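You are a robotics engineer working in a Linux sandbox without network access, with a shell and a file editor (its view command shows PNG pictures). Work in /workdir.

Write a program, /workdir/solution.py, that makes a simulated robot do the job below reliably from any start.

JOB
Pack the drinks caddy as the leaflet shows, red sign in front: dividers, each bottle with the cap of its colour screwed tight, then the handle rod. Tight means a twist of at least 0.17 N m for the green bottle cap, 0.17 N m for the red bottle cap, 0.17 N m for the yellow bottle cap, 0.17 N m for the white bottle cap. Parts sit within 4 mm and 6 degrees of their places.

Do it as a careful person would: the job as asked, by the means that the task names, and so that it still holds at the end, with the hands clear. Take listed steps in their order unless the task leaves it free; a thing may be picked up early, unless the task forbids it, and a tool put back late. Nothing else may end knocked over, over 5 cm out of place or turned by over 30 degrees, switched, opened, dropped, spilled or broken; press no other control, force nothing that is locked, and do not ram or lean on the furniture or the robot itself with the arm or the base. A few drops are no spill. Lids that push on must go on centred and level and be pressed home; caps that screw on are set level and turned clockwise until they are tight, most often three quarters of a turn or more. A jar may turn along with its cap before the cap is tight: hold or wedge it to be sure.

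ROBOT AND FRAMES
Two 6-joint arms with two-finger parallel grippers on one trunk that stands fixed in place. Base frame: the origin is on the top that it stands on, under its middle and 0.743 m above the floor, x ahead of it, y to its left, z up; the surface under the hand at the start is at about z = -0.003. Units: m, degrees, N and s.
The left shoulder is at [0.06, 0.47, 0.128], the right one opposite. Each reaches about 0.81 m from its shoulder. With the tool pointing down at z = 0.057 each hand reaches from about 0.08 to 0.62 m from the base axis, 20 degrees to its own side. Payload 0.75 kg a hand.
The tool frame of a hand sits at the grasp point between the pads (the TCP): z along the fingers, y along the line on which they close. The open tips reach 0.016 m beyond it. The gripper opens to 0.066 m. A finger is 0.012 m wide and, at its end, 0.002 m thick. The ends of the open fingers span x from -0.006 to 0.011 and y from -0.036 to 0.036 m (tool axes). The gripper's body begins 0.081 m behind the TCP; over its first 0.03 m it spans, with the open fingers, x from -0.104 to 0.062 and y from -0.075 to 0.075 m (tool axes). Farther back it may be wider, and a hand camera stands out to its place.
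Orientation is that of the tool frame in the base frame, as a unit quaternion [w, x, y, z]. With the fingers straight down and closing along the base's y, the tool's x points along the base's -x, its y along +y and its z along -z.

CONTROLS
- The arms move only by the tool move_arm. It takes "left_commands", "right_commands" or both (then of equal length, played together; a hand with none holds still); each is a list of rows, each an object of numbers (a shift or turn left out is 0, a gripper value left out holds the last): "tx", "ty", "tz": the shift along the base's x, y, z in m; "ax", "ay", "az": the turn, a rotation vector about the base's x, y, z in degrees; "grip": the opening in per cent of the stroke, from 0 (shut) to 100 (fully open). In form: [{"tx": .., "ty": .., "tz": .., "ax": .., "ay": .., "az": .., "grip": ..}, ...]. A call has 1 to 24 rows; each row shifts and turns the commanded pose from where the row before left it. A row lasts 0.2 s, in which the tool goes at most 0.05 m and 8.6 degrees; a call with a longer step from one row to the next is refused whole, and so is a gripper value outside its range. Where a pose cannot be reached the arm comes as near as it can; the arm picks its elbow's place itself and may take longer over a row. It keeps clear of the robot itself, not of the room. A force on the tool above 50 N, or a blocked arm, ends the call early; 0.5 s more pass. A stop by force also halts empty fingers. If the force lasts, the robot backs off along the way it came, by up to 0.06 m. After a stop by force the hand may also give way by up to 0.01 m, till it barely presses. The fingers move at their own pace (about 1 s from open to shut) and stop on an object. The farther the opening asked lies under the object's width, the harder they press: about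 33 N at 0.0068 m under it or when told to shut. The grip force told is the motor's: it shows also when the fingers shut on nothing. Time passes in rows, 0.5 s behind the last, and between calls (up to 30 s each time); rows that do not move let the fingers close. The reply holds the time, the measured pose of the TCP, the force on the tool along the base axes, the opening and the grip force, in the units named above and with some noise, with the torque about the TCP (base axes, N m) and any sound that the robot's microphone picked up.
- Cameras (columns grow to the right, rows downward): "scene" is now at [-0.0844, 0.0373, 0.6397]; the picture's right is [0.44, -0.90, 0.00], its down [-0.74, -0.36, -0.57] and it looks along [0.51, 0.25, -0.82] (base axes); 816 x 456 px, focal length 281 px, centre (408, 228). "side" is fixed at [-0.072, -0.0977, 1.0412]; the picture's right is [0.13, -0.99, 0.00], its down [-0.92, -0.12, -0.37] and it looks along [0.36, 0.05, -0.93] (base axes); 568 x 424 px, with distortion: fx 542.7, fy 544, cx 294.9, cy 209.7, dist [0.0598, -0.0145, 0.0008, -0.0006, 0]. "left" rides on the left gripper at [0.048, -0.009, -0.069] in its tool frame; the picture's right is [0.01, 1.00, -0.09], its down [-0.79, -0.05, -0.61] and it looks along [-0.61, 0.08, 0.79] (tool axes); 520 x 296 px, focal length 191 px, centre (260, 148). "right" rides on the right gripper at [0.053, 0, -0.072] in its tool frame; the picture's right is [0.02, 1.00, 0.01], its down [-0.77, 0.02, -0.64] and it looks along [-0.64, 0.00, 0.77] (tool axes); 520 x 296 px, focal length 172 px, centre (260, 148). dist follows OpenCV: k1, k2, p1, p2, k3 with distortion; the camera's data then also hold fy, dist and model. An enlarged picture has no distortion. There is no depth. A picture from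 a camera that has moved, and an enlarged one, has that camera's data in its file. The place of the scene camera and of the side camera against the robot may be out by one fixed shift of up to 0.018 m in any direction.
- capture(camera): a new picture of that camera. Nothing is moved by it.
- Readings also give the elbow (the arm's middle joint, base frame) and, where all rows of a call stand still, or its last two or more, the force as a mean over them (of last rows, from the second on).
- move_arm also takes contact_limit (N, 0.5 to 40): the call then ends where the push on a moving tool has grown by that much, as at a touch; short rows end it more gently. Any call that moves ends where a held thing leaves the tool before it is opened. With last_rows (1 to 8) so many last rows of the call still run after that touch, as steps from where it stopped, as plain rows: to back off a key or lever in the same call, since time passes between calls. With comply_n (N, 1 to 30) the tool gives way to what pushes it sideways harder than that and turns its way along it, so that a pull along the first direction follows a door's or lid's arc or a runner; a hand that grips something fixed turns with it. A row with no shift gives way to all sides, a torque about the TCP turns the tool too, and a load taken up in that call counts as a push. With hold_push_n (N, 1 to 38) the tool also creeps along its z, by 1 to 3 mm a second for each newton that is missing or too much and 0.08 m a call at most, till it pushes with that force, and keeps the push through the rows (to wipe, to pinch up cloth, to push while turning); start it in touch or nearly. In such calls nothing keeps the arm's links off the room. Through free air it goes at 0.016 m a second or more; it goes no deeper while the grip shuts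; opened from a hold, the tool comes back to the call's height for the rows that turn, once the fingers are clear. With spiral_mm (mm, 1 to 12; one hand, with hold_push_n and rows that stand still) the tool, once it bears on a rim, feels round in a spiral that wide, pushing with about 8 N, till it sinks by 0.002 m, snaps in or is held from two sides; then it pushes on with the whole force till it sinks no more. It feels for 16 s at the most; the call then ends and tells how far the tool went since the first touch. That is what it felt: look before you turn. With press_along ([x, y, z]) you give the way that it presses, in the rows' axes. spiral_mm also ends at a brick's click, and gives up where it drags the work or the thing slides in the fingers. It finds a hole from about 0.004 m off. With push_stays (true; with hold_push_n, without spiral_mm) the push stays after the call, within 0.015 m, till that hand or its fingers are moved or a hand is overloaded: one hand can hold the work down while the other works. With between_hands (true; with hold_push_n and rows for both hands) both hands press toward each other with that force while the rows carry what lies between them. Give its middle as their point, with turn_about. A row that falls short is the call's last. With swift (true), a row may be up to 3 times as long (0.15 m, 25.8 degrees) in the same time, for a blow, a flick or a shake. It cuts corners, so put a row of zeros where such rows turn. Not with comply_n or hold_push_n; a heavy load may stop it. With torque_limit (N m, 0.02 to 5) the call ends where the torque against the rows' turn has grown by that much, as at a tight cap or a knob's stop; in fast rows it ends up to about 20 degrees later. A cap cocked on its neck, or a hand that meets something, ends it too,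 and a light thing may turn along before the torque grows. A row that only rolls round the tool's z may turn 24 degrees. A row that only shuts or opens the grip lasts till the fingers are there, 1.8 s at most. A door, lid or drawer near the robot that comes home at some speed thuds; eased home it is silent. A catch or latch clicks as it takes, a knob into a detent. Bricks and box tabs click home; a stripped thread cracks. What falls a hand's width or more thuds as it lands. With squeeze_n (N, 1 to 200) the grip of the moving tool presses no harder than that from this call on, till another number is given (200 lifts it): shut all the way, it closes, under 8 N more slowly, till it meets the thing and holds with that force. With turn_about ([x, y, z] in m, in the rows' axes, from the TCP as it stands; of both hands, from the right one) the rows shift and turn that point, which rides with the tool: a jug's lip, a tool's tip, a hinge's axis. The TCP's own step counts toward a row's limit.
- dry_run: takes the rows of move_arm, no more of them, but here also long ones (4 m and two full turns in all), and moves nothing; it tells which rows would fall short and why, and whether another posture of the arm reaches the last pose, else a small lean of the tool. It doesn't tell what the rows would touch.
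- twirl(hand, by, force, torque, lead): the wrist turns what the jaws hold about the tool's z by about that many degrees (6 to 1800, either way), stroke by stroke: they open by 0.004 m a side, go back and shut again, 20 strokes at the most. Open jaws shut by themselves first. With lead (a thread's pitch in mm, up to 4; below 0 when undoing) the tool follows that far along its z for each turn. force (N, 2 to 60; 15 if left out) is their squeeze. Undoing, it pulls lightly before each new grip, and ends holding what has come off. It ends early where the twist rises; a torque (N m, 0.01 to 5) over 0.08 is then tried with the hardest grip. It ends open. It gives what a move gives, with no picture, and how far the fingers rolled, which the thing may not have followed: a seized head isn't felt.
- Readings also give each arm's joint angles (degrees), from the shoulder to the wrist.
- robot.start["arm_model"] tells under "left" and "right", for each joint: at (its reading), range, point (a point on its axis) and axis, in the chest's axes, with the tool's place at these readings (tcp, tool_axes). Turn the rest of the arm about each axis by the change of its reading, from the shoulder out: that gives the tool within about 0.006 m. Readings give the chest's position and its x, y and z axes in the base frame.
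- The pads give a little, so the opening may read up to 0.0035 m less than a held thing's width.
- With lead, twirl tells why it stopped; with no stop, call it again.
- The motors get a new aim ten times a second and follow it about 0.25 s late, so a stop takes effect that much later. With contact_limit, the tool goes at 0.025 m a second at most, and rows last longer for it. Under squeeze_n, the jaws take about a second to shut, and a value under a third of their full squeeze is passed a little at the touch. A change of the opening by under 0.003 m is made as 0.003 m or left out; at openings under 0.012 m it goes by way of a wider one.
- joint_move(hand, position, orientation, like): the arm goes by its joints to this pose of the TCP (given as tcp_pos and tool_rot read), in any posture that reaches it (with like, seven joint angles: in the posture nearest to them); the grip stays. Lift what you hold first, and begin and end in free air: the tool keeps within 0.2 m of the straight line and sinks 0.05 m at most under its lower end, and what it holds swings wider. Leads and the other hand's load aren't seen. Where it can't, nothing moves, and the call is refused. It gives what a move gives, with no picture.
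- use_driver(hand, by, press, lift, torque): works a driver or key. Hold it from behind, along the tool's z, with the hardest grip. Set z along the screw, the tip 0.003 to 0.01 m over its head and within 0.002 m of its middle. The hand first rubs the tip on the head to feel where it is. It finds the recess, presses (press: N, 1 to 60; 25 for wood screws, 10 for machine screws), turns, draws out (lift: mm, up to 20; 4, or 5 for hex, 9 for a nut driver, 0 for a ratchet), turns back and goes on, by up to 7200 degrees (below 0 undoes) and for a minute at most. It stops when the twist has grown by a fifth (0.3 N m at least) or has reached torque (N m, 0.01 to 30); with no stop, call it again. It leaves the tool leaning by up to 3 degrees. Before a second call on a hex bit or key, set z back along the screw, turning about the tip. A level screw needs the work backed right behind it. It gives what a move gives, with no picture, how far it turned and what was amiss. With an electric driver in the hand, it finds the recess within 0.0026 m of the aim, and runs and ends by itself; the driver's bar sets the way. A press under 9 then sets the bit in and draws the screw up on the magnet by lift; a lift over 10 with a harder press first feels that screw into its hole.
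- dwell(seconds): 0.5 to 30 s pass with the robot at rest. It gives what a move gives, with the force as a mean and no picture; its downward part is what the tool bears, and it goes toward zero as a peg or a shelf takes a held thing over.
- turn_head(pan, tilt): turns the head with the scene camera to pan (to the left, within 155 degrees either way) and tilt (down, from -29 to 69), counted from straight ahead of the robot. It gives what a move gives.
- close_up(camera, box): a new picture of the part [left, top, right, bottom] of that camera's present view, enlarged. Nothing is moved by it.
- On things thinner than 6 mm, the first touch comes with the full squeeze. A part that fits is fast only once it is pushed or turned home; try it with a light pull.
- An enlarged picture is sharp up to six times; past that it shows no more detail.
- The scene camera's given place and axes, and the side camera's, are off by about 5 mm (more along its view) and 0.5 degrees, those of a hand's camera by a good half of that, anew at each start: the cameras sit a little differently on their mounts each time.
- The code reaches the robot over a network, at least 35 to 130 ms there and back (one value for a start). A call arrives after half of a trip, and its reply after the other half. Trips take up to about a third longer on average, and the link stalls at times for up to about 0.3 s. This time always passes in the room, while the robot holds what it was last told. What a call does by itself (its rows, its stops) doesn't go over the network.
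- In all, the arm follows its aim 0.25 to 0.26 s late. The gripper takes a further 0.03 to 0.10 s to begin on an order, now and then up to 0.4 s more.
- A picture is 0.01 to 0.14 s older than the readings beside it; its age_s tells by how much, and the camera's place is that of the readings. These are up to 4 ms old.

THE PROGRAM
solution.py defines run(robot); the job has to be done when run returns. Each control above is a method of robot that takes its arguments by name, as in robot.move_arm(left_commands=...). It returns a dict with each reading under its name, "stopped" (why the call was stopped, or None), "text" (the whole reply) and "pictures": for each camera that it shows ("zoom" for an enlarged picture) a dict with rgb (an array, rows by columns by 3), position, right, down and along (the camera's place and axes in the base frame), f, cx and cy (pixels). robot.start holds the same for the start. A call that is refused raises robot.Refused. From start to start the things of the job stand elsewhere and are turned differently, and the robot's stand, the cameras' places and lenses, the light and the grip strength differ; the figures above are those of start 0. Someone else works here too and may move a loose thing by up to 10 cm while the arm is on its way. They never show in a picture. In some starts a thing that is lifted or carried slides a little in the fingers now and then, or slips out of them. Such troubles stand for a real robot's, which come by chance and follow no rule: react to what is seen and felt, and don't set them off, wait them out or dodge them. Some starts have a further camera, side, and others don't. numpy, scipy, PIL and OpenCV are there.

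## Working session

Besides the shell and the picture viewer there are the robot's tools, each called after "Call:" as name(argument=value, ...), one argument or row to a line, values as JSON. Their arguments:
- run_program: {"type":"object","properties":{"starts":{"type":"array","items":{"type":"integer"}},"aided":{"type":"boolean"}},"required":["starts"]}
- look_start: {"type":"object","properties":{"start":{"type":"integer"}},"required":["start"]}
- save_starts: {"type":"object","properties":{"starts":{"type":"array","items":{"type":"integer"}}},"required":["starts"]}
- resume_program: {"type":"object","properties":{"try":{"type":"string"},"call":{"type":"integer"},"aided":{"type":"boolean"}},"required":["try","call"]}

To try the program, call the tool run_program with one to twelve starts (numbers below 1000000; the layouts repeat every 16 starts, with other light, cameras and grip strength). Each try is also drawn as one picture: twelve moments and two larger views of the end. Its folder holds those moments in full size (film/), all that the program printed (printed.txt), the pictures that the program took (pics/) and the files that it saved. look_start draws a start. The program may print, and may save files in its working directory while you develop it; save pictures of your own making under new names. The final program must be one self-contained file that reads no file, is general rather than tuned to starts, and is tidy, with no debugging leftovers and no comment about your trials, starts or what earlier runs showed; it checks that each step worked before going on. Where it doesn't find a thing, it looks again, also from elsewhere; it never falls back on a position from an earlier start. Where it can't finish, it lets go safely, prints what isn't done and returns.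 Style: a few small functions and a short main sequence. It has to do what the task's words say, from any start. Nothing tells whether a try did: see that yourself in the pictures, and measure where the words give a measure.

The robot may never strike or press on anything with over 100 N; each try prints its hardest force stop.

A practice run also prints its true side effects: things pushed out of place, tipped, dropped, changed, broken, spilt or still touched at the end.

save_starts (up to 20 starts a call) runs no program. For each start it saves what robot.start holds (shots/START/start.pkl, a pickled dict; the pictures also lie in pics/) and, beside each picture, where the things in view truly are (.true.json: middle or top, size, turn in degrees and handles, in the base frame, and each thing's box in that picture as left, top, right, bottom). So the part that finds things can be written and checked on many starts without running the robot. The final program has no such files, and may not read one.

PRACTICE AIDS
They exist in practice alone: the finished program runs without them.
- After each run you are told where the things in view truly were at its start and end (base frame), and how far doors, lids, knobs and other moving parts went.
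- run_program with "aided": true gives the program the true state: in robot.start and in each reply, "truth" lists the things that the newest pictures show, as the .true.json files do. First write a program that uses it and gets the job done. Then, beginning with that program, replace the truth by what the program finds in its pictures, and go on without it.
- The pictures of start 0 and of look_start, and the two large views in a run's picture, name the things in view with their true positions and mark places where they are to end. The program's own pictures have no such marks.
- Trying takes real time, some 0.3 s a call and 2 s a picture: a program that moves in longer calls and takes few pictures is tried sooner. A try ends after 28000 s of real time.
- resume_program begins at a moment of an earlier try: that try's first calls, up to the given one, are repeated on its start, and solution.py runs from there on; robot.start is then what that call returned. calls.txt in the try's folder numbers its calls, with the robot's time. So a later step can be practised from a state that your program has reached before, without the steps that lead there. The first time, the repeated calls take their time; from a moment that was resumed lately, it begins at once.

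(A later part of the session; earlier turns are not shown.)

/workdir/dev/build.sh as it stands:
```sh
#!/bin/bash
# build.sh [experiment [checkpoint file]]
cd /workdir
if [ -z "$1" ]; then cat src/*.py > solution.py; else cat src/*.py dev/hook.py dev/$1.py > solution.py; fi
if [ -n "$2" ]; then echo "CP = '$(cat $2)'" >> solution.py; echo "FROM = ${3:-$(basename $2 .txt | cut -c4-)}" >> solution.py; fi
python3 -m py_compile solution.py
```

```bash
cd /workdir && cat src/g_handling.py
```

```text
# ---------------------------------------------------------------- handling

CADDY_SPOT = pose((0.185, -0.04, 0), rot(0, 0, -90))
SEATED = [2, 2, 1.2, 0.3, 0.3, 3]
SLIDING, ROCKING = [2, 2, 0, 0, 0, 1.2], [2, 2, 0.7, 0.6, 0.6, 1.2]


def play(load):
    """Standard deviations of a load's pose in the fingers. A divider lies flat on the pads; a bottle in its cell stays upright."""
    if load.shape not in (LONG, SHORT) or abs(load.seat[1, 1]) < 0.5:
        return [1, 0.5, 1, 0.2, 0.2, 1] if load.height else [1.5, 0.5, 1.5, 1.5, 3, 1]
    turn = np.degrees(np.cross(load.seat[:3, 1], (0, np.sign(load.seat[1, 1]), 0)))
    load.seat = pose(PINCH, rot(turn)) @ pose(-PINCH) @ load.seat
    return [1.5, 0.3, 1.5, 0.3, 3, 0.3]


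def look(rig, arm, target, margin=25, witness=False):
    """Correct the poses of an arm, its load and a target by its camera, and by the other arm's as a witness.

    A witness that has stood still also tells how the caddy has moved. Returns the share of each part's edges seen.
    """
    arms = [other for other in rig.arms if witness and other is not arm and other.wide_open()] + [arm]
    points = np.vstack([part.bounds(margin) for part in rig.known() if target.rides(part) or part is arm.load])
    views, known = [rig.view(points, a) for a in arms], rig.known()
    scene, held = ([part for part in known if part.rides(arm) == flag] for flag in (False, True))
    if target.rides(rig.caddy) and target in scene and margin < 50:
        scene = [part for part in scene if part.rides(rig.caddy)]
    free = {a: a.doubt() for a in arms}
    for a, view in zip(arms, views):
        if free[a][0] < 1 and witness and rig.caddy in scene:
            free[rig.caddy] = ROCKING if rig.rod.carrier else SLIDING
            match(rig.caddy, free[rig.caddy], [view], scene, known, (0, 2, 5, 12))
        else:
            free[a] = np.maximum(free[a], 0.35)
            match(a, free[a], [view], scene, known, (0, 2, 4) if free[a][0] < 2 else (1, 1.5, 2.2))
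        a.seen = a.read
    if held:
        free[arm.load] = play(arm.load)
        match(arm.load, free[arm.load], views, held, known, (0, 1, 2, 4))
        resolve(views, arm.load, known)
    if target in scene and target is not rig.caddy:
        free[target] = freedom(target, 3, 2, 7 if target.fallen() else 20 if target.shape is BOTTLE else 3)
        if target.carrier and target.height:
            free[target] = SEATED
            target.stand(target.height)
        match(target, free[target], views, [part for part in scene if part.rides(target)], known, (1, 2))
        resolve(views, target, known)
    shares = fit(views, scene + held, free, known, (2, 1.3, 1))
    return {**shares, target: 0} if not target.carrier and wrong_colour(rig, views[-1], target) else shares


def behold(rig, arm, part, margin, witness=False):
    """Look at a part. If the pictures do not show what is expected, nothing is learnt from them."""
    before = {thing: thing.T for thing in [*rig.arms, *rig.known()]}
    shares = look(rig, arm, part, margin, witness)
    overall = max(shares["all"], (shares["all"] + shares[part]) / 2)
    if min(overall / 0.85, shares[part] / 0.65, shares[arm.load or part] / 0.5) < rig.clarity * 0.97 ** rig.retries:
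        for thing, T in before.items():
            thing.T = T
        part.known = bool(arm.load) or any(other.carrier for other in rig.known() if other.rides(part))
        part.disproved += [part.T[:3, 3]] * (not part.known and bool(shares[part] < 0.2))
        raise Trouble(f"the {part.name} is not as expected")


def lookout(rig, arm):
    """A pose at the side from which an arm's camera watches the caddy. The posts hide its back row from the front."""
    at = np.array([0.32 if rig.behind else 0.05, 0.285 * arm.side, 0.23])
    x, y, _ = (rig.caddy.T if rig.caddy.known else CADDY_SPOT)[:3, 3] - at
    return pose(at, rot(0, 0, np.degrees(np.arctan2(y, x))) @ rot(0, -15, 0) @ DOWN)


def park(rig, arm):
    """Take an arm to its lookout, and open its fingers wide if they are empty."""
    if arm.bracing:
        return
    if norm(gap(arm.T, lookout(rig, arm))[0]) > 0.04:
        travel(rig, arm, lookout(rig, arm))
    if not arm.wide_open() and not arm.load:
        arm.grip(STROKE)


def gauge(rig):
    """The head cannot tell size from distance: scale the parts about it till the fingertips look their true size.

    Then shift it and them to where the arms' readings put them.
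    """
    eye, ratios = rig.head.T[:3, 3], []
    for arm in rig.arms:
        rig.clarity = min(rig.clarity, look(rig, arm, rig.caddy, 120)[rig.caddy] + 0.02)
        tips = Body("fingertips", fingertip_shape(STROKE), arm.T)
        view = rig.view(tips.bounds(15))
        view.hands = []
        share = match(tips, [4, 4, 4, 0.2, 0.2, 0.2], [view], [tips], (), (1, 2))
        if share > 0.35:
            ratios.append(norm(tips.T[:3, 3] - eye) / norm(arm.T[:3, 3] - eye))
    ratio = np.clip(np.mean(ratios or 1), 0.96, 1.04)
    for thing in [*rig.arms, *rig.known()]:
        thing.T = nudged(thing.T, (ratio - 1) * (thing.T[:3, 3] - eye))
    for part in rig.known():
        part.scale *= ratio
    drift = np.mean([arm.error[0] for arm in rig.arms], axis=0)
    for thing in [rig.head, *rig.arms, *rig.known()]:
        thing.T = nudged(thing.T, -drift)
    rig.table = rig.caddy.T[2, 3]


def survey(rig, needed):
    """Find the parts whose places are not known: by the head camera, and then by each hand's from above."""
    for least in (0.5, 0.38):
        if len(rig.known()) < len(rig.parts):
            for arm in rig.arms:
                park(rig, arm)
            find_missing(rig, rig.view(IN_SIGHT), least)
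        for arm, x, y, yaw in ((rig.right, 0.36, -0.19, 55), (rig.left, 0.28, 0.3, -85)):
            if not all(part.known for part in needed) and rig.caddy.known and not arm.load:
                travel(rig, arm, pose((x, y, 0.26), rot(0, 0, yaw) @ DOWN))
                look(rig, arm, rig.caddy, 400)
                view = rig.view(grid((0.12, 0.55), (y + 0.05, y - 0.25 * arm.side), (0, 0.12)), arm)
                find_missing(rig, view, least - 0.05)
                park(rig, arm)
        if all(part.known for part in needed):
            return
        for part in needed:
            part.disproved.clear()
    raise Trouble("cannot find: " + ", ".join(part.name for part in needed if not part.known))


def reach_round(rig, arms, part, grasps, goals, opening):
    """Bring open fingers round a part, so that it can go to one of the goals. Returns arm, grasp and goal."""
    for back, margin in [(0.07, 80)] + 3 * [(0.03, 35)]:
        merit, arm, hold, goal = choose(rig, arms, part, grasps, goals, opening - 4)
        if merit < 0:
            raise Trouble(f"there is no way to take the {part.name}")
        arms = [arm]
        if part.carrier not in rig.arms:
            park(rig, rig.left if arm is rig.right else rig.right)
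        if abs(arm.opening - opening) > 3:
            arm.grip(opening)
        travel(rig, arm, along(part.T @ hold, -back))
        behold(rig, arm, part, margin, witness=bool(part.carrier))
        if norm(np.r_[arm.miss(along(part.T @ hold, -0.03))]) < 13:
            break
    if arm.feed(part.T @ hold, (part.T @ hold)[:3, 2], 6, 11):
        arm.settle(part.T @ hold, 1.7)
    if norm(arm.miss(part.T @ hold)[0]) > 6:
        arm.failures.append(part.T @ hold)
        raise Trouble(f"the fingers do not get round the {part.name}")
    return arm, hold, goal


def clasp(arm, part, widths):
    """Shut the fingers, and check that they stop at one of the part's widths."""
    arm.grip(0)
    if not any(max(width - 4, 1) < arm.opening < width + 2.5 for width in np.ravel(widths) * part.scale):
        arm.failures.append(arm.T)
        raise Trouble(f"the fingers missed the {part.name}")


def pick(rig, arms, part, grasps, goals, widths, spare=18):
    """Take hold of a part, unless it is held. Returns the arm and the goal that suits its grasp."""
    if part.carrier in arms:
        arm = part.carrier
        return arm, max(goals, key=lambda goal: min(ease(rig, arm, holding(arm, goal), arm.opening, part), 0.3)
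                        - 0.001 * norm(gap(part.T, goal.T)[1]))
    arm, hold, goal = reach_round(rig, arms, part, grasps, goals, min(np.max(widths) * part.scale + spare, STROKE))
    clasp(arm, part, widths)
    arm.load, arm.origin = part, Placed(part.seat, part.carrier)
    part.ride(arm)
    part.seat[1, 3] -= apply(part.seat @ hold, PINCH)[1]
    return arm, goal


def held_width(rig, part):
    return part.carrier.opening if part.carrier in rig.arms else 0


def lift(rig, arm):
    """Raise the load clear of what it stood on or in."""
    inside = arm.load.distance(rig.caddy) < 10
    height = rig.table + (0.11 if inside else 0.05) - arm.load.bounds()[:, 2].min()
    if height > 0:
        arm.reach(raised(arm.T, height), 0.012)


def release(arm, carrier=None, wider=10):
    """Let go of the load and draw the fingers back."""
    if arm.load:
        arm.load.ride(carrier)
    arm.load = None
    arm.grip(arm.opening + wider)
    arm.reach(along(arm.T, -0.045), 0.012)


def holding(arm, place, short=0):
    """The tool pose that holds the load at a place, or so many mm short of it."""
    return place.T @ pose(-short * MM * arm.load.shape.way) @ inv(arm.load.seat)


def set_down(rig, arm, place):
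    travel(rig, arm, raised(holding(arm, place), 0.025))
    arm.feed(raised(holding(arm, place), -0.02))
    release(arm, place.carrier)


def bring(rig, arm, place, short):
    """Carry the load to so many mm short of a place. Where that is narrow, it goes in by eye from the roomiest side."""
    def room(aside):
        T = nudged(holding(arm, place, short), aside)
        return min(*clearances(rig, T, arm.opening, arm.load), 26, 100 * arm.slack(T))

    distances = np.arange(10) * 0.01
    way = min(prism(circle(1, 16), 2, 0, 0.6), key=lambda way: sum(1 / max(room(d * way), 0.5) for d in distances))
    far = max(distances, key=lambda d: room(d * way) - 40 * d)
    travel(rig, arm, nudged(holding(arm, place, short), far * way))
    for distance in np.linspace(far, 0, int(np.ceil(far / 0.035)) + 1)[1:]:
        behold(rig, arm, rig.caddy, 10, witness=True)
        arm.feed(nudged(holding(arm, place, short), distance * way), -unit(way), 8, 15)


def shortfall(arm, place):
    """How far the load still has to go along its way to a place (mm), and that way."""
    way = place.T[:3, :3] @ arm.load.shape.way
    return arm.miss(holding(arm, place))[0] @ way, way


def advance(rig, arm, place, *stages):
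    """Feed the load by eye to each of some distances short of a place (mm). False if something blocks it."""
    target = next((part for part in reversed(rig.known()) if place.rides(part)), rig.caddy)
    for short in stages:
        distance, way = shortfall(arm, place)
        if distance > short + 2 or short == stages[-1]:
            behold(rig, arm, target, 10, witness=True)
            if arm.opening < 1:
                raise Trouble(f"the {arm.load.name} has slipped out")
            if not arm.feed(holding(arm, place, short), way, limit=4 if way[2] < -0.5 else 14):
                return False
    return True


def goes_in(rig, arm, place, *stages):
    """Advance, and see whether the load has got there or has pushed the caddy along."""
    free = advance(rig, arm, place, *stages)
    behold(rig, arm, rig.caddy, 10, witness=True)
    return shortfall(arm, place)[0] < stages[-1] + 4 * free


def withdraw(arm, place, short):
    arm.feed(holding(arm, place, short), -shortfall(arm, place)[1], 8, 20)


def enter(rig, arm, mouth, depth=9, asides=(0, 0, 0, 0)):
    """Feed the load so deep into a mouth. Where it meets the rim, draw it back and try again a little aside (mm)."""
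    for aside in asides:
        if goes_in(rig, arm, Placed(pose((0, aside * MM, 0)), mouth), 15, 5, -depth):
            return
        withdraw(arm, mouth, 20)
    raise Trouble(f"the {arm.load.name} does not go in")


def seat(rig, arm, place, wider, drops=(5, 5, 8)):
    """Feed the load the rest of the way to its place, and let go. Returns how far it had to drop.

    Where it binds, draw it back a little and try again.
    """
    part = arm.load
    for drop in drops:
        arm.feed(holding(arm, place, 0.5), step=6, limit=6)
        behold(rig, arm, place.carrier, 10, witness=True)
        distance, _ = shortfall(arm, place)
        if distance < drop:
            release(arm, place.carrier, wider)
            part.aliases = ()
            part.stand(place.seat[2, 3])
            return distance
        withdraw(arm, place, distance + 4)
    raise Trouble(f"the {part.name} is stuck")


def align(rig, arm, place):
    """Hold the load at a place, as exactly as the cameras can tell."""
    for _ in range(4):
        arm.settle(holding(arm, place), 0.6)
        behold(rig, arm, rig.caddy, 10, witness=True)
        if norm(arm.miss(holding(arm, place))[0][:2]) < 1.4:
            break


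def offset(rig, arm, part, place):
    """How far a part is seen to be from a place: sideways and upward in mm, and turned in degrees."""
    behold(rig, arm, part, 30, witness=True)
    shift = gap(place.T, part.T)[0] / MM
    return np.array([norm(shift[:2]), shift[2], abs(wrap(heading(part.T) - heading(place.T), 180))])
```

```bash
cd /workdir && cat src/d_arm.py src/e_finding.py
```

```text
# ---------------------------------------------------------------- the robot

DOWN = np.diag([-1.0, 1.0, -1.0])
STILL = (0, 0, 0)
STROKE = 66.0
PINCH = np.array([3.5, 0, 9]) * MM
UPPER_ARM, FOREARM, HAND = 0.306, 0.3, 0.2
HAND_CORNERS = np.vstack([grid((-33, 24), (-75, 0, 75), (-81,)), (62, 0, -65), (-108, 0, -111)]) * MM
BASE_REACH = (0.1, 0.08, 0.03)


class Arm(Placed):
    """One arm. Its pose is the true one: the reading plus the error that the cameras last showed."""

    def __init__(self, rig, name):
        self.rig, self.name, self.side, self.carrier = rig, name, 1 if name == "left" else -1, None
        self.shoulder = np.add(rig.state["arm_model"][name]["point"][1], rig.state["chest position"])
        self.error, self.seen, self.drag, self.failures = np.zeros((2, 3)), None, [1.5] * 3, []
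        self.load, self.origin, self.bracing = None, None, False
        self.update()
        self.camera = Placed(inv(self.read) @ camera_pose(rig.state["pictures"][name]), self)

    def reading(self, name):
        return np.array(self.rig.state[f"{self.name}_{name}"])

    def update(self):
        position, quaternion, width = map(self.reading, ("tcp_pos", "tool_rot", "grip_width"))
        self.read = pose(position, Rotation.from_quat(np.roll(quaternion, -1)).as_matrix())
        self.seat, self.opening = nudged(self.read, *self.error), width / MM

    @Placed.T.setter
    def T(self, T):
        self.seat, self.error = T, np.array(gap(self.read, T))

    def hinge(self, rider):
        return self.T @ pose(PINCH)

    def hand(self):
        return Body(self.name, hand_shape(round(self.opening)), carrier=self)

    def wide_open(self):
        return self.opening > STROKE - 3

    def doubt(self):
        """Standard deviations of its pose (mm, degrees): they grow with the way since the last look."""
        if self.seen is None:
            return np.array([8, 8, 8, 3, 3, 4.5])
        shift, turn = gap(self.seen, self.read)
        way = 20 * norm(shift) + 0.04 * norm(turn)
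        return np.array([1, 1, 1, 0.33, 0.33, 0.33]) * (min(1 + way, 4) if way > 0.04 or not self.wide_open() else 0.1)

    def pivot(self):
        """The frame that is steered: at the tip of the load, or else the tool's."""
        return pose(apply(inv(self.T), self.load.world(self.load.shape.tip))) if self.load else np.eye(4)

    def expected(self, T):
        """The reading at a true pose. The present error counts less the farther off that is."""
        return nudged(T, *-self.error * max(0, 1 - norm(T[:3, 3] - self.T[:3, 3]) / 0.3))

    def joints(self, T):
        """Stretch (0 to 1), then forearm roll, wrist pitch and wrist roll in degrees, for a tool pose."""
        T = self.expected(T)
        wrist = T[:3, 3] - HAND * T[:3, 2] - self.shoulder
        reach = norm(wrist)
        across = unit([-wrist[1], wrist[0], 0])
        bend = np.arccos(np.clip((FOREARM ** 2 + reach ** 2 - UPPER_ARM ** 2) / (2 * FOREARM * reach), -1, 1))
        forearm, z = rot(np.degrees(bend) * across) @ unit(wrist), T[:3, 2]
        bent = z * np.copysign(1, self.reading("joint angles")[5])
        x = np.cross(unit(np.cross(forearm, bent)), z)
        angles = (np.arctan2(bent @ across, bent @ np.cross(across, forearm)), np.arccos(forearm @ z),
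                  np.arctan2(np.cross(x, T[:3, 0]) @ z, x @ T[:3, 0]))
        return reach / (UPPER_ARM + FOREARM), *np.degrees(angles)

    def slack(self, T):
        """How far a pose is inside the arm's range: below 0 out of reach, 1 or more at ease."""
        stretch, twist, pitch, roll = self.joints(T)
        T = self.expected(T)
        x, y, _ = along(T, -HAND)[:3, 3]
        from_base = (apply(T, HAND_CORNERS) - self.shoulder) * (1, -self.side, 1) - BASE_REACH
        return min((0.985 - stretch) / 0.06, (stretch - 0.25) / 0.1, (100 - abs(twist)) / 40,
                   (120 - pitch) / 10, (pitch - 15) / 20, (168 - abs(roll)) / 20,
                   (np.hypot(x, max(y * self.side, 0)) - 0.065) / 0.045, from_base.max(1).min() / 0.025)

    def line(self, start, goal, step):
        """Poses along a straight line. They turn about the vertical, the way round that the wrist allows."""
        roll = self.joints(goal)[3] - self.joints(start)[3] if norm(gap(start, goal)[1]) > 20 else 0
        start, goal = start @ self.pivot(), goal @ self.pivot()
        *_, z, w = Rotation.from_matrix((goal @ inv(start))[:3, :3]).as_quat()
        yaw = wrap(2 * np.degrees(np.arctan2(z, w)) + roll) - roll
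        shift, tilt = gap(start, nudged(goal, turn=(0, 0, -yaw)))
        n = int(max(norm(shift) / step, (norm(tilt) + abs(yaw)) / 8)) + 1
        return [nudged(nudged(start, t * shift, t * tilt), turn=(0, 0, t * yaw)) @ inv(self.pivot())
                for t in np.arange(n + 1) / n]

    def send(self, rows):
        """Play rows of (shift, turn) or (shift, turn, opening in mm)."""
        rows = [dict(zip(("tx", "ty", "tz", "ax", "ay", "az", "grip"),
                         map(float, [*row[0], *row[1], *(min(100, 100 * g / STROKE) for g in row[2:])])))
                for row in rows]
        for k in range(0, len(rows), 24):
            self.rig.call("move_arm", **{f"{self.name}_commands": rows[k:k + 24]})

    def move(self, goal, step=0.03):
        poses = [nudged(T, *-self.error) for T in self.line(self.T, goal, step)]
        self.send([gap(a, b) for a, b in zip(poses, poses[1:])])

    def reach(self, goal, step=0.03):
        """Move, and make up for it if the soft joints fall well short."""
        self.move(goal, step)
        if norm(self.miss(goal)[0]) > 8:
            self.move(goal, 0.01)

    def swing(self, goal, pitch):
        """Go by the joints, to the posture whose wrist is bent by about that much."""
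        T = nudged(goal, *-self.error)
        self.rig.call("joint_move", hand=self.name, position=T[:3, 3].tolist(),
                      orientation=np.roll(Rotation.from_matrix(T[:3, :3]).as_quat(), 1).tolist(),
                      like=[*self.reading("joint angles")[:4].tolist(), 0, pitch, 0])
        self.seen = None

    def miss(self, goal):
        """The shift in mm and the turn that the pivot still has to make to a goal."""
        shift, turn = gap(self.T @ self.pivot(), goal @ self.pivot())
        return shift / MM, turn

    def shift(self, shift, turn):
        """Shift the pivot by so many mm, and turn the tool about it."""
        self.move(nudged(self.T @ self.pivot(), shift * MM, capped(turn, 12)) @ inv(self.pivot()), 0.005)

    def settle(self, goal, within):
        """Creep to within so many mm and degrees of a pose. The joints stick and slip, so that widens with each step."""
        farthest = norm(self.miss(goal)[0]) + 4
        for n in range(16):
            shift, turn = self.miss(goal)
            if max(norm(shift * (1, 1, 0.6)), norm(turn)) < within + 0.08 * n or norm(shift) > farthest:
                break
            self.shift(capped(0.6 * shift, 3), 0.6 * turn)

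    def feed(self, goal, way=(0, 0, -1), step=4.0, limit=4.0):
        """Go to a goal along a way in short steps that mend the sideways error. False if something blocks it."""
        if self.slack(goal) < -0.08 * (1 + self.rig.retries):
            raise Trouble(f"the {self.name} arm does not reach that far")
        way, aheads = np.array(way), []
        while len(aheads) < 7 or aheads[-7] - aheads[-1] > 1.5:
            shift, turn = self.miss(goal)
            ahead = shift @ way
            aheads.append(ahead)
            if ahead < 1 and norm(turn) < 3:
                break
            self.shift(capped(0.8 * (shift - ahead * way), 6) + min(step, ahead + 1.5) * (ahead >= 1) * way, 0.8 * turn)
            push = -self.reading("ft_force") @ way
            if push > max(np.median(self.drag[-15:]), 1) + limit:
                return False
            if way[2] < -0.5 and ahead - self.miss(goal)[0] @ way > step / 2:
                self.drag.append(push)
        return aheads[-1] < 1

    def roll(self, angle):
        """Turn the wrist clockwise. Returns the twist against that, in N m."""
        rows, z = int(abs(angle) / 21) + 1, self.read[:3, 2]
        self.send([(STILL, angle / rows * z)] * rows)
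        return -z @ self.reading("moment")

    def grip(self, opening):
        self.send([(STILL, STILL, opening)])


class Rig:
    """The robot: its last readings, its two arms and its cameras."""

    def __init__(self, robot):
        self.robot, self.state = robot, dict(robot.start)
        self.left, self.right = self.arms = [Arm(self, name) for name in ("left", "right")]
        self.head = Placed(camera_pose(self.state["pictures"]["scene"]))
        self.parts = {name: Body(name, shape) for kind, shape in KINDS.items() for name in TINTS if name.endswith(kind)}
        self.caddy, self.rod, self.clarity, self.table = self.parts["caddy"], self.parts["rod"], 0.62, 0.0
        self.back, self.behind, self.retries = ZONE[0][1], False, 0

    def known(self):
        return [part for part in self.parts.values() if part.known]

    def packed(self):
        return [part for part in self.known() if part.rides(self.caddy)]

    def call(self, control, **arguments):
        reply = getattr(self.robot, control)(**arguments)
        self.state.update({key: value for key, value in reply.items() if key != "pictures"})
        for arm in self.arms:
            arm.update()
        if reply["stopped"]:
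            raise Trouble(reply["stopped"])
        return reply

    def aim_head(self, pan, tilt):
        self.call("turn_head", pan=pan, tilt=tilt)
        self.head.T = camera_pose(self.call("capture", camera="scene")["pictures"]["scene"])

    def view(self, points, arm=None):
        """A picture from an arm's camera or from the head, enlarged to the given points."""
        name, camera = (arm.name, arm.camera) if arm else ("scene", self.head)
        whole = View(self.state["pictures"][name], camera)
        uv = np.clip(whole.project(points), 0, whole.size)
        half = np.clip(max(np.ptp(uv, axis=0) / whole.size) / 2, 1 / 12, 1 / 2) * whole.size
        middle = np.clip((uv.min(0) + uv.max(0)) / 2, half, whole.size - half)
        box = [int(v) for v in (*(middle - half), *(middle + half))]
        picture = self.call("close_up", camera=name, box=box)["pictures"]["zoom"]
        return View(picture, camera, [a.hand() for a in self.arms])

    def calibrate(self, arm):
        """Find where the hand camera truly sits, from the open fingertips in its picture."""
        tips = Body("fingertips", fingertip_shape(arm.opening), carrier=arm)
        view = self.view(tips.bounds(8), arm)
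        view.hands, sd = [], [4, 4, 4, 0.05, 0.05, 0.05]
        search(arm.camera, sd, [view], [tips])
        return fit([view], [tips], {arm.camera: sd})[tips]


# ---------------------------------------------------------------- finding the parts

ZONE = ((0.04, 0.6), (-0.39, 0.45))
IN_SIGHT = np.array([(0.1, -0.2, 0), (0.1, 0.42, 0), (0.35, -0.36, 0), (0.56, -0.22, 0.15), (0.52, 0.42, 0.05)])
TINTS = {"caddy": (0.14, 0.23), "long divider": (0.13, 0.21), "short divider": (0.24, 0.27), "rod": (0.11, 0.27),
         "green cap": (-0.48, 0.43), "red cap": (0.83, 0), "yellow cap": (0.13, 0.88), "white cap": (0, -0.04),
         "green bottle": (-0.06, 0.52), "red bottle": (0.9, -0.27), "yellow bottle": (0.25, 0.9),
         "white bottle": (0.01, -0.02)}
KINDS = {"caddy": CADDY, "bottle": BOTTLE, "cap": CAP, "long divider": LONG, "short divider": SHORT, "rod": ROD}
YAW_STEP = {BOTTLE: 15, CAP: 180}
REST_HEIGHT = {CADDY: 0, BOTTLE: 5 * MM, ROD: 25 * MM}
FALLEN = {BOTTLE: ((19, 90, 0), (24, 90, 90)), ROD: ((-10, 0, 0), (-18, 0, 0)),  # height of the middle, tilt, roll
          **dict.fromkeys((LONG, SHORT), ((2, 90, 0), (9, 102, 0), (12, 72, 0), (25, 45, 0)))}


def freedom(body, slide, sink, turn):
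    """Standard deviations of the pose of a body at rest."""
    tilt = turn if body.fallen() else min(turn, 3) if body.shape is ROD else 0.1
    return [slide, slide, sink, tilt, tilt, turn * (body.shape is not CAP)]


def tint_error(tints, name):
    """How far tints are from a part's own, which may look paler or deeper."""
    own = np.array(TINTS[name])
    return norm(tints - np.clip(tints @ own / (own @ own), 0.7, 1.6)[..., None] * own, axis=-1)


def coloured_points(shape):
    """Where a shape shows its colour: a bottle does on its shoulder."""
    return shape.skin[abs(shape.skin[:, 2] - 94) < 8] if shape is BOTTLE else shape.skin


def colour_error(view, body, others, name):
    return tint_error(view.tint(body.world(coloured_points(body.shape)), [body, *others]), name)


def wrong_colour(rig, view, part):
    """Whether another part of the same shape is seen in its place."""
    errors = {other: colour_error(view, part, rig.known(), other.name) for other in rig.parts.values() if other.shape is part.shape}
    return errors[part] > min(errors.values()) + 0.15


def postures(part, fallen):
    """The poses in which a part may rest on the origin."""
    return np.array([pose(R=rot(0, 0, yaw)) for yaw in range(0, 180, YAW_STEP.get(part.shape, 5))]
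                    + [part.at((0, 0, height), rot(0, 0, yaw) @ rot(tilt, 0, 0) @ rot(0, 0, roll)) @ part.at(-part.shape.middle)
                       for height, tilt, roll in FALLEN.get(part.shape, ()) if fallen for yaw in range(0, 360, 8)])


def proposals(view, part, poses, height, others, count):
    """Bodies in those poses, anywhere in the zone, where the picture has the part's edges and colour."""
    shape, scale, tile, rows = part.shape, part.scale, 0.14, []
    colour = np.exp(-0.5 * (tint_error(view.tints(), part.name) / (0.06 + 0.08 * norm(TINTS[part.name]))) ** 2)
    skin = np.random.default_rng(0).choice(coloured_points(shape), 40)
    offsets = grid(*[np.arange(-tile / 2, tile / 2, 5 * MM)] * 2, (0, ))
    motions = motions_of(Placed(np.eye(4)), np.c_[offsets / MM, 0 * offsets])
    for middle in grid(*(np.arange(low + tile / 2, high + tile / 3, tile) for low, high in ZONE), (height,)):
        for n, T in enumerate(poses):
            trial = Body("", shape, pose(middle) @ T, scale)
            coloured = view.sample(colour[None], 0, trial.world(skin), motions)
            near = np.flatnonzero(coloured > 0.15)
            if len(near):
                scores = Outline(view, [trial], count=100).scores(motions[near], view.closeness(3))
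                scores = scores * view.contains(trial.bounds()).mean() + 0.3 * np.minimum(coloured[near], 0.6)
                rows += [(scores[k], *(middle + offsets[near[k]]), n) for k in peaks(scores, offsets[near], 0.025, 5)]
    rows, found = np.reshape(rows, (-1, 5)), []
    looks = np.array([[*np.outer(T[:3, 0], T[:3, 0]).flat, *T[:3, 2]] for T in poses])
    for place in rows[peaks(rows[:, 0], rows[:, 1:4], 0.02, 8 * count), 1:4]:
        here = rows[norm(rows[:, 1:4] - place, axis=1) < 0.012]
        best = here[peaks(here[:, 0], looks[np.int32(here[:, 4])], 0.64, 4 if shape is BOTTLE else 1)]
        found.append([Body("", shape, pose(row[1:4]) @ poses[int(row[4])], scale) for row in best])
    found = [bodies for bodies in found if in_sight(view, bodies[0], others) > 0.5 and not overlaps(bodies[0], others, 6)]
    return sum(found[:count], [])


def overlaps(body, others, depth=2.3):
    """Whether it lies within another body. Thin parts stand well apart."""
    points = body.world(np.vstack([body.shape.skin, body.shape.corners.mean(0)]))
    return any(other.shape.distance(other.local(points)) < (3 if {body.shape, other.shape} == {LONG, SHORT} else -depth)
               for other in others)


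def in_sight(view, body, others):
    """The share of a body's outline that is in the picture and behind nothing else."""
    shape, eye = body.shape, body.local(view.T[:3, 3])
    return len(view.edges(body, others)) / max(np.sum(~shape.hides(eye, shape.points[shape.outline(eye)])), 1)


def merit(view, body, others):
    """How much a body at its pose looks like the part that it is named for."""
    share = fit([view], [body], {body: freedom(body, 2, 1, 2)}, others, (1.5, 1))[body]
    return share * min(1, 0.5 + in_sight(view, body, others)) - colour_error(view, body, others, body.name)


def oddness(rig, body):
    """What speaks against a place: it is behind the work, or a close look has not shown the part there."""
    disproved = any(norm(body.T[:3, 3] - place) < 0.02 for place in rig.parts[body.name].disproved)
    return 3 * max(body.bounds()[:, 0].max() - rig.back, 0) + 0.3 * disproved


def locate(rig, view, wanted, least):
    """Search a picture for parts of one shape, and tell them by colour. The first one found gives the scale."""
    shape, first = wanted[0].shape, not rig.known()
    others = [other for other in rig.known() if not any(other.rides(part) for part in wanted)]
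    height = rig.table + REST_HEIGHT.get(shape, 8 * MM)
    trials = [Body(part.name, shape, body.T, part.scale * size) for part in wanted
              for body in proposals(view, part, postures(part, rig.retries), height, others, 4 - first + rig.retries)
              for size in ((0.94, 1, 1.06) if first else (1,))]
    for body in trials * (2 if shape is CADDY else 1):
        search(body, freedom(body, 3, 2, 5), [view], [body], others)
        fit([view], [body], {body: freedom(body, 3, 2, 4)}, others, scale_sd=0.03 * first)
    for _ in wanted:
        merits = {body: merit(view, body, others) - oddness(rig, body) for body in trials if not overlaps(body, others)}
        best = max(merits, key=merits.get, default=None)
        if not best or merits[best] < least:
            return False
        part = rig.parts[best.name]
        part.carrier, part.T, part.scale, part.known = None, best.T, best.scale, True
        others, trials = [*others, part], [body for body in trials if body.name != best.name]
    return True


def face_sign(view, caddy):
    """Turn the caddy's frame so that its -y wall is the one with the red sign."""
    if caddy.local(view.T[:3, 3])[1] > 0:
        caddy.T = nudged(caddy.T, turn=(0, 0, 180))
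    red_green, green_blue = view.tint(caddy.world(grid(span(36, 6), (-57.3,), range(15, 42, 4))), [caddy])
    if red_green - green_blue < 0.08:
        caddy.T = nudged(caddy.T, turn=(0, 0, 180))


def find_missing(rig, view, least):
    for shape in KINDS.values():
        missing = [part for part in rig.parts.values() if part.shape is shape and not part.known]
        if missing and (shape is CADDY or rig.caddy.known):
            for part in missing:
                part.scale = rig.caddy.scale
            locate(rig, view, missing, least)
            if shape is CADDY and rig.caddy.known:
                face_sign(view, rig.caddy)
            if shape is BOTTLE and len(missing) == 4 and len(rig.known()) > 3:
                rig.back = max(part.T[0, 3] for part in rig.known()) + 0.05


def find_caddy(rig):
    """Find the caddy and what it holds, also if it was moved: by the head camera, or by a hand's that has stood still."""
    def sighting(arm, margin, widths):
        caddy.T = start
        view = rig.view(caddy.bounds(margin), arm)
        return match(caddy, freedom(caddy, 5, 0.2, 2.5), [view], rig.packed(), rig.known(), widths) - 0.08 * bool(arm), caddy.T

    caddy, start, still = rig.caddy, rig.caddy.T, [arm for arm in rig.arms if arm.doubt()[0] < 1]
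    for arm in rig.arms:
        arm.seen = np.eye(4)
    for margin, widths in ((30, (1, 2)), (130, (4, 8, 10))):
        share, caddy.T = max((sighting(arm, margin, widths) for arm in (None, *still)), key=lambda s: s[0])
        if share > 0.45:
            return
    caddy.T, view = start, rig.view(IN_SIGHT)
    if not locate(rig, view, [caddy], 0.33):
        raise Trouble("the caddy cannot be found")
    face_sign(view, caddy)


def recheck(rig, shape):
    """See by the head camera whether any loose part of a shape has been moved."""
    loose = [part for part in rig.known() if part.shape is shape and not part.carrier]
    view = loose and rig.view(IN_SIGHT)
    for part in loose:
        twin, others = Body(part.name, shape, part.T, part.scale), [other for other in rig.known() if other is not part]
        search(twin, freedom(twin, 3, 2, 5), [view], [twin], others)
        if in_sight(view, twin, others) > 0.3 and merit(view, twin, others) < 0.3:
            locate(rig, view, [part], 0.5)
```

```bash
cd /workdir && dev/build.sh e10 && tail -3 solution.py && OMP_NUM_THREADS=1 python3 dev/mock.py 8 2>&1 | tail -3
```

```text
        for step, name in STEPS[FROM:globals().get('TO')]: attempt(rig, step, rig.parts[name])
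    except Trouble as t: print('Stopped', t)
    clear_hands(rig)
8 calls 989 {('right', None, 'yellow cap'): (2.2, 679), ('right', None, 'red cap'): (3.4, 833)} []
```

Call:
run_program(
  starts=[40,41,42,43,44,45,46,47],
  aided=true,
)

```text
start 40: the program ran to its end; ended at 368 s after 356 calls; force stops 0; side effects: none; picture: runs/042_start40/film.png
truly, at the start (base frame, m): drinks caddy middle [0.196, -0.048, 0.092], turned -76.0 degrees; long pale divider middle [0.292, 0.277, 0.04], turned 0.0 degrees; short dark divider middle [0.293, 0.211, 0.04], turned -31.0 degrees; cane juice bottle middle [0.395, -0.1, 0.063], turned 86.0 degrees; rose drink bottle middle [0.489, -0.092, 0.063], turned 28.0 degrees; turmeric drink bottle middle [0.488, -0.018, 0.063], turned 91.0 degrees; coconut milk bottle middle [0.391, -0.035, 0.063], turned -94.0 degrees; handle rod middle [0.291, 0.344, 0.025], turned 1.0 degrees; green bottle cap middle [0.316, 0.152, 0.017], turned 86.0 degrees; red bottle cap middle [0.274, 0.127, 0.017], turned 117.0 degrees; yellow bottle cap middle [0.362, 0.155, 0.017], turned 17.0 degrees; white bottle cap middle [0.219, 0.154, 0.017], turned 134.0 degrees; bottle tray middle [0.431, -0.062, 0.006], turned -88.0 degrees; divider board middle [0.292, 0.244, 0.011], turned 1.0 degrees; packed snack box middle [0.65, 0.257, 0.224], turned -85.0 degrees; leaflet middle [0.643, -0.135, 0.131], turned -87.0 degrees
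truly, at the end (base frame, m): drinks caddy middle [0.18, -0.033, 0.092], turned -90.0 degrees; long pale divider middle [0.179, -0.033, 0.037], turned -90.0 degrees; short dark divider middle [0.18, -0.033, 0.037], turned -180.0 degrees; cane juice bottle middle [0.154, -0.003, 0.064], turned 91.0 degrees; rose drink bottle middle [0.156, -0.064, 0.064], turned -90.0 degrees; turmeric drink bottle middle [0.488, -0.018, 0.063], turned 91.0 degrees; coconut milk bottle middle [0.391, -0.035, 0.063], turned -94.0 degrees; handle rod middle [0.291, 0.346, 0.025], turned 1.0 degrees; green bottle cap middle [0.316, 0.153, 0.017], turned 85.0 degrees; red bottle cap middle [0.273, 0.128, 0.017], turned 117.0 degrees; yellow bottle cap middle [0.362, 0.157, 0.017], turned 17.0 degrees; white bottle cap middle [0.219, 0.156, 0.017], turned 134.0 degrees; divider board middle [0.292, 0.246, 0.011], turned 1.0 degrees; bottle tray middle [0.431, -0.062, 0.006], turned -88.0 degrees; packed snack box middle [0.65, 0.257, 0.224], turned -85.0 degrees; packed snack box middle [0.626, 0.446, 0.171], turned -89.0 degrees

start 41: the program ran to its end; ended at 1888 s after 1891 calls; force stops 0; side effects: none; picture: runs/042_start41/film.png
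truly, at the start (base frame, m): drinks caddy middle [0.261, -0.075, 0.089], turned -69.0 degrees; long pale divider middle [0.268, 0.274, 0.034], turned -172.0 degrees; short dark divider middle [0.287, 0.207, 0.034], turned 57.0 degrees; cane juice bottle middle [0.402, -0.073, 0.058], turned 122.0 degrees; rose drink bottle middle [0.456, 0.002, 0.058], turned 123.0 degrees; turmeric drink bottle middle [0.475, -0.059, 0.058], turned 17.0 degrees; coconut milk bottle middle [0.373, 0.007, 0.058], turned -154.0 degrees; handle rod middle [0.258, 0.343, 0.019], turned -172.0 degrees; green bottle cap middle [0.363, 0.131, 0.01], turned 151.0 degrees; red bottle cap middle [0.216, 0.107, 0.01], turned -2.0 degrees; yellow bottle cap middle [0.315, 0.128, 0.01], turned -70.0 degrees; white bottle cap middle [0.261, 0.132, 0.01], turned 160.0 degrees; bottle tray middle [0.419, -0.032, -0.002], turned -75.0 degrees; divider board middle [0.273, 0.239, 0.004], turned 8.0 degrees; packed snack box middle [0.614, 0.277, 0.216], turned -97.0 degrees; packed snack box middle [0.624, 0.274, 0.163], turned -100.0 degrees
truly, at the end (base frame, m): drinks caddy middle [0.192, -0.043, 0.089], turned -93.0 degrees; long pale divider middle [0.191, -0.043, 0.031], turned 87.0 degrees; short dark divider middle [0.191, -0.043, 0.031], turned -3.0 degrees; cane juice bottle middle [0.169, -0.012, 0.06], turned 88.0 degrees; rose drink bottle middle [0.164, -0.072, 0.06], turned -92.0 degrees; turmeric drink bottle middle [0.222, -0.014, 0.06], turned 86.0 degrees; coconut milk bottle middle [0.216, -0.075, 0.06], turned 89.0 degrees; handle rod middle [0.192, -0.042, 0.168], turned -93.0 degrees; green bottle cap middle [0.169, -0.012, 0.117], turned 12.0 degrees; red bottle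 cap middle [0.164, -0.072, 0.117], turned 96.0 degrees; yellow bottle cap middle [0.222, -0.014, 0.117], turned 117.0 degrees; white bottle cap middle [0.216, -0.075, 0.117], turned 78.0 degrees; divider board middle [0.273, 0.239, 0.004], turned 8.0 degrees

start 42: the program ran to its end; ended at 1919 s after 1905 calls; force stops 0; side effects: none; picture: runs/042_start42/film.png
truly, at the start (base frame, m): drinks caddy middle [0.203, -0.024, 0.086], turned -71.0 degrees; long pale divider middle [0.282, 0.245, 0.035], turned 179.0 degrees; short dark divider middle [0.277, 0.198, 0.035], turned -142.0 degrees; cane juice bottle middle [0.447, -0.032, 0.058], turned -78.0 degrees; rose drink bottle middle [0.376, -0.027, 0.058], turned 79.0 degrees; turmeric drink bottle middle [0.465, -0.104, 0.058], turned -163.0 degrees; coconut milk bottle middle [0.379, -0.104, 0.058], turned 104.0 degrees; handle rod middle [0.264, 0.323, 0.021], turned 180.0 degrees; green bottle cap middle [0.192, 0.109, 0.013], turned -88.0 degrees; red bottle cap middle [0.348, 0.147, 0.013], turned 40.0 degrees; yellow bottle cap middle [0.295, 0.153, 0.013], turned -81.0 degrees; white bottle cap middle [0.257, 0.11, 0.013], turned -53.0 degrees; bottle tray middle [0.429, -0.074, 0.003], turned -85.0 degrees; divider board middle [0.263, 0.226, 0.007], turned 0.0 degrees; packed snack box middle [0.618, 0.268, 0.22], turned -86.0 degrees; packed snack box middle [0.629, 0.267, 0.168], turned -88.0 degrees
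truly, at the end (base frame, m): drinks caddy middle [0.185, -0.038, 0.086], turned -91.0 degrees; long pale divider middle [0.185, -0.038, 0.032], turned -91.0 degrees; short dark divider middle [0.185, -0.039, 0.032], turned -1.0 degrees; cane juice bottle middle [0.161, -0.009, 0.059], turned -89.0 degrees; rose drink bottle middle [0.162, -0.066, 0.059], turned -93.0 degrees; turmeric drink bottle middle [0.209, -0.011, 0.059], turned -91.0 degrees; coconut milk bottle middle [0.211, -0.067, 0.059], turned -90.0 degrees; handle rod middle [0.185, -0.038, 0.16], turned -91.0 degrees; green bottle cap middle [0.161, -0.009, 0.112], turned -103.0 degrees; red bottle cap middle [0.162, -0.066, 0.112], turned -8.0 degrees; yellow bottle cap middle [0.209, -0.011, 0.112], turned 3.0 degrees; white bottle cap middle [0.211, -0.067, 0.112], turned -117.0 degrees; divider board middle [0.263, 0.229, 0.007], turned -1.0 degrees

start 43: the program ran to its end; ended at 433 s after 348 calls; force stops 0; side effects: none; picture: runs/042_start43/film.png
truly, at the start (base frame, m): drinks caddy middle [0.199, -0.02, 0.095], turned -109.0 degrees; long pale divider middle [0.298, 0.272, 0.041], turned -169.0 degrees; short dark divider middle [0.297, 0.227, 0.041], turned 158.0 degrees; cane juice bottle middle [0.366, 0.001, 0.065], turned -3.0 degrees; rose drink bottle middle [0.37, -0.081, 0.065], turned -175.0 degrees; turmeric drink bottle middle [0.455, -0.053, 0.065], turned -11.0 degrees; coconut milk bottle middle [0.458, 0.03, 0.065], turned 133.0 degrees; handle rod middle [0.281, 0.364, 0.026], turned -173.0 degrees; green bottle cap middle [0.269, 0.177, 0.018], turned -125.0 degrees; red bottle cap middle [0.243, 0.131, 0.018], turned -35.0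 degrees; yellow bottle cap middle [0.342, 0.143, 0.018], turned -44.0 degrees; white bottle cap middle [0.369, 0.182, 0.018], turned 98.0 degrees; divider board middle [0.293, 0.261, 0.012], turned 7.0 degrees; bottle tray middle [0.425, -0.021, 0.006], turned -87.0 degrees; packed snack box middle [0.611, 0.271, 0.233], turned -82.0 degrees; packed snack box middle [0.623, 0.27, 0.174], turned -84.0 degrees
truly, at the end (base frame, m): drinks caddy middle [0.18, -0.042, 0.095], turned -90.0 degrees; long pale divider middle [0.179, -0.042, 0.038], turned 90.0 degrees; short dark divider middle [0.18, -0.042, 0.038], turned 0.0 degrees; cane juice bottle middle [0.298, -0.258, 0.06], turned -153.0 degrees; rose drink bottle middle [0.37, -0.081, 0.065], turned -175.0 degrees; turmeric drink bottle middle [0.455, -0.053, 0.065], turned -11.0 degrees; coconut milk bottle middle [0.458, 0.03, 0.065], turned 133.0 degrees; handle rod middle [0.281, 0.364, 0.026], turned -173.0 degrees; green bottle cap middle [0.267, 0.178, 0.018], turned -126.0 degrees; red bottle cap middle [0.243, 0.131, 0.018], turned -35.0 degrees; yellow bottle cap middle [0.301, 0.17, 0.018], turned -34.0 degrees; white bottle cap middle [0.369, 0.183, 0.018], turned 98.0 degrees; divider board middle [0.293, 0.261, 0.012], turned 7.0 degrees

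start 44: the program ran to its end; ended at 1864 s after 1815 calls; force stops 0; side effects: none; picture: runs/042_start44/film.png
truly, at the start (base frame, m): drinks caddy middle [0.174, -0.051, 0.09], turned -132.0 degrees; long pale divider middle [0.232, 0.264, 0.038], turned -167.0 degrees; short dark divider middle [0.247, 0.2, 0.038], turned 51.0 degrees; cane juice bottle middle [0.44, -0.003, 0.061], turned -45.0 degrees; rose drink bottle middle [0.368, -0.081, 0.061], turned -61.0 degrees; turmeric drink bottle middle [0.431, -0.079, 0.061], turned 33.0 degrees; coconut milk bottle middle [0.373, -0.015, 0.061], turned -85.0 degrees; handle rod middle [0.217, 0.329, 0.024], turned -167.0 degrees; green bottle cap middle [0.25, 0.127, 0.015], turned -106.0 degrees; red bottle cap middle [0.285, 0.156, 0.015], turned -163.0 degrees; yellow bottle cap middle [0.346, 0.161, 0.015], turned 50.0 degrees; white bottle cap middle [0.186, 0.133, 0.015], turned -76.0 degrees; packed snack box middle [0.557, 0.25, 0.225], turned -80.0 degrees; bottle tray middle [0.403, -0.053, 0.005], turned -82.0 degrees; divider board middle [0.24, 0.232, 0.01], turned 13.0 degrees; packed snack box middle [0.566, 0.25, 0.171], turned -83.0 degrees
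truly, at the end (base frame, m): drinks caddy middle [0.182, -0.035, 0.09], turned -90.0 degrees; long pale divider middle [0.181, -0.035, 0.035], turned 90.0 degrees; short dark divider middle [0.182, -0.034, 0.035], turned 180.0 degrees; cane juice bottle middle [0.158, -0.005, 0.063], turned -89.0 degrees; rose drink bottle middle [0.158, -0.062, 0.063], turned -90.0 degrees; turmeric drink bottle middle [0.208, -0.006, 0.063], turned 87.0 degrees; coconut milk bottle middle [0.207, -0.063, 0.063], turned 89.0 degrees; handle rod middle [0.182, -0.035, 0.165], turned -90.0 degrees; green bottle cap middle [0.158, -0.005, 0.116], turned 130.0 degrees; red bottle cap middle [0.158, -0.062, 0.116], turned 106.0 degrees; yellow bottle cap middle [0.208, -0.006, 0.116], turned 86.0 degrees; white bottle cap middle [0.207, -0.063, 0.116], turned -107.0 degrees; divider board middle [0.239, 0.234, 0.01], turned 13.0 degrees

start 45: the program ran to its end; ended at 1742 s after 1763 calls; force stops 0; side effects: none; picture: runs/042_start45/film.png
truly, at the start (base frame, m): drinks caddy middle [0.257, -0.048, 0.091], turned 98.0 degrees; long pale divider middle [0.278, 0.249, 0.039], turned 148.0 degrees; short dark divider middle [0.274, 0.182, 0.039], turned 177.0 degrees; cane juice bottle middle [0.39, -0.105, 0.062], turned -160.0 degrees; rose drink bottle middle [0.472, -0.112, 0.062], turned -135.0 degrees; turmeric drink bottle middle [0.488, -0.043, 0.062], turned -39.0 degrees; coconut milk bottle middle [0.422, -0.035, 0.062], turned 1.0 degrees; handle rod middle [0.281, 0.316, 0.024], turned 177.0 degrees; green bottle cap middle [0.303, 0.128, 0.016], turned -159.0 degrees; red bottle cap middle [0.249, 0.128, 0.016], turned -8.0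 degrees; yellow bottle cap middle [0.347, 0.099, 0.016], turned -142.0 degrees; white bottle cap middle [0.2, 0.104, 0.016], turned -126.0 degrees; divider board middle [0.276, 0.216, 0.01], turned -3.0 degrees; bottle tray middle [0.438, -0.069, 0.005], turned -108.0 degrees; packed snack box middle [0.635, 0.213, 0.226], turned -83.0 degrees; packed snack box middle [0.645, 0.212, 0.171], turned -86.0 degrees
truly, at the end (base frame, m): drinks caddy middle [0.183, -0.04, 0.091], turned -91.0 degrees; long pale divider middle [0.183, -0.04, 0.036], turned 89.0 degrees; short dark divider middle [0.183, -0.039, 0.036], turned -1.0 degrees; cane juice bottle middle [0.16, -0.01, 0.064], turned -89.0 degrees; rose drink bottle middle [0.159, -0.069, 0.064], turned 90.0 degrees; turmeric drink bottle middle [0.209, -0.012, 0.064], turned 87.0 degrees; coconut milk bottle middle [0.208, -0.07, 0.064], turned -93.0 degrees; handle rod middle [0.183, -0.039, 0.167], turned -91.0 degrees; green bottle cap middle [0.16, -0.01, 0.118], turned 164.0 degrees; red bottle cap middle [0.159, -0.069, 0.118], turned -59.0 degrees; yellow bottle cap middle [0.209, -0.012, 0.118], turned -49.0 degrees; white bottle cap middle [0.208, -0.07, 0.118], turned -19.0 degrees; divider board middle [0.278, 0.211, 0.01], turned -3.0 degrees

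start 46: the program ran to its end; ended at 463 s after 367 calls; force stops 0; side effects: none; picture: runs/042_start46/film.png
truly, at the start (base frame, m): drinks caddy middle [0.184, -0.022, 0.094], turned -99.0 degrees; long pale divider middle [0.285, 0.261, 0.038], turned 179.0 degrees; short dark divider middle [0.29, 0.203, 0.038], turned 179.0 degrees; cane juice bottle middle [0.414, -0.181, 0.063], turned 159.0 degrees; rose drink bottle middle [0.341, -0.073, 0.063], turned 82.0 degrees; turmeric drink bottle middle [0.425, -0.095, 0.063], turned -85.0 degrees; coconut milk bottle middle [0.34, -0.164, 0.063], turned -106.0 degrees; handle rod middle [0.287, 0.332, 0.023], turned 179.0 degrees; green bottle cap middle [0.207, 0.117, 0.014], turned -13.0 degrees; red bottle cap middle [0.377, 0.108, 0.014], turned -76.0 degrees; yellow bottle cap middle [0.269, 0.105, 0.014], turned -133.0 degrees; white bottle cap middle [0.314, 0.139, 0.014], turned -108.0 degrees; bottle tray middle [0.381, -0.118, 0.001], turned -96.0 degrees; divider board middle [0.285, 0.225, 0.008], turned -1.0 degrees; leaflet middle [0.596, -0.261, 0.121], turned -90.0 degrees; packed snack box middle [0.613, 0.192, 0.223], turned -93.0 degrees
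truly, at the end (base frame, m): drinks caddy middle [0.187, -0.04, 0.094], turned -91.0 degrees; long pale divider middle [0.187, -0.04, 0.035], turned 89.0 degrees; short dark divider middle [0.187, -0.04, 0.035], turned 179.0 degrees; cane juice bottle middle [0.16, -0.008, 0.065], turned 89.0 degrees; rose drink bottle middle [-0.001, -0.154, 0.015], turned -116.0 degrees; turmeric drink bottle middle [0.425, -0.095, 0.063], turned -85.0 degrees; coconut milk bottle middle [0.34, -0.164, 0.063], turned -106.0 degrees; handle rod middle [0.286, 0.334, 0.023], turned 179.0 degrees; green bottle cap middle [0.207, 0.119, 0.014], turned -13.0 degrees; red bottle cap middle [0.377, 0.11, 0.014], turned -76.0 degrees; yellow bottle cap middle [0.269, 0.107, 0.014], turned -133.0 degrees; white bottle cap middle [0.314, 0.142, 0.014], turned -108.0 degrees; divider board middle [0.284, 0.227, 0.008], turned -1.0 degrees; bottle tray middle [0.381, -0.118, 0.001], turned -96.0 degrees

start 47: the program ran to its end; ended at 1880 s after 1854 calls; force stops 0; side effects: none; picture: runs/042_start47/film.png
truly, at the start (base frame, m): drinks caddy middle [0.151, -0.071, 0.091], turned 95.0 degrees; long pale divider middle [0.293, 0.222, 0.035], turned 169.0 degrees; short dark divider middle [0.285, 0.14, 0.035], turned 118.0 degrees; cane juice bottle middle [0.449, -0.073, 0.059], turned 107.0 degrees; rose drink bottle middle [0.345, -0.142, 0.059], turned -42.0 degrees; turmeric drink bottle middle [0.361, -0.063, 0.059], turned 105.0 degrees; coconut milk bottle middle [0.43, -0.147, 0.059], turned 29.0 degrees; handle rod middle [0.306, 0.293, 0.019], turned -11.0 degrees; green bottle cap middle [0.158, 0.115, 0.01], turned 124.0 degrees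; red bottle cap middle [0.285, 0.05, 0.01], turned -55.0 degrees; yellow bottle cap middle [0.247, 0.081, 0.01], turned -22.0 degrees; white bottle cap middle [0.34, 0.075, 0.01], turned 97.0 degrees; divider board middle [0.286, 0.186, 0.004], turned -11.0 degrees; bottle tray middle [0.386, -0.114, -0.003], turned -100.0 degrees; leaflet middle [0.59, -0.222, 0.127], turned -95.0 degrees; packed snack box middle [0.639, 0.139, 0.222], turned -92.0 degrees
truly, at the end (base frame, m): drinks caddy middle [0.181, -0.039, 0.091], turned -90.0 degrees; long pale divider middle [0.181, -0.038, 0.032], turned 90.0 degrees; short dark divider middle [0.181, -0.038, 0.032], turned 0.0 degrees; cane juice bottle middle [0.155, -0.006, 0.062], turned 92.0 degrees; rose drink bottle middle [0.152, -0.071, 0.062], turned -89.0 degrees; turmeric drink bottle middle [0.208, -0.007, 0.062], turned 88.0 degrees; coconut milk bottle middle [0.207, -0.072, 0.062], turned -93.0 degrees; handle rod middle [0.181, -0.038, 0.173], turned -90.0 degrees; green bottle cap middle [0.155, -0.006, 0.12], turned -13.0 degrees; red bottle cap middle [0.152, -0.071, 0.12], turned 83.0 degrees; yellow bottle cap middle [0.208, -0.007, 0.12], turned -136.0 degrees; white bottle cap middle [0.207, -0.072, 0.12], turned -105.0 degrees; divider board middle [0.286, 0.186, 0.004], turned -11.0 degrees; bottle tray middle [0.386, -0.114, -0.003], turned -100.0 degrees
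```

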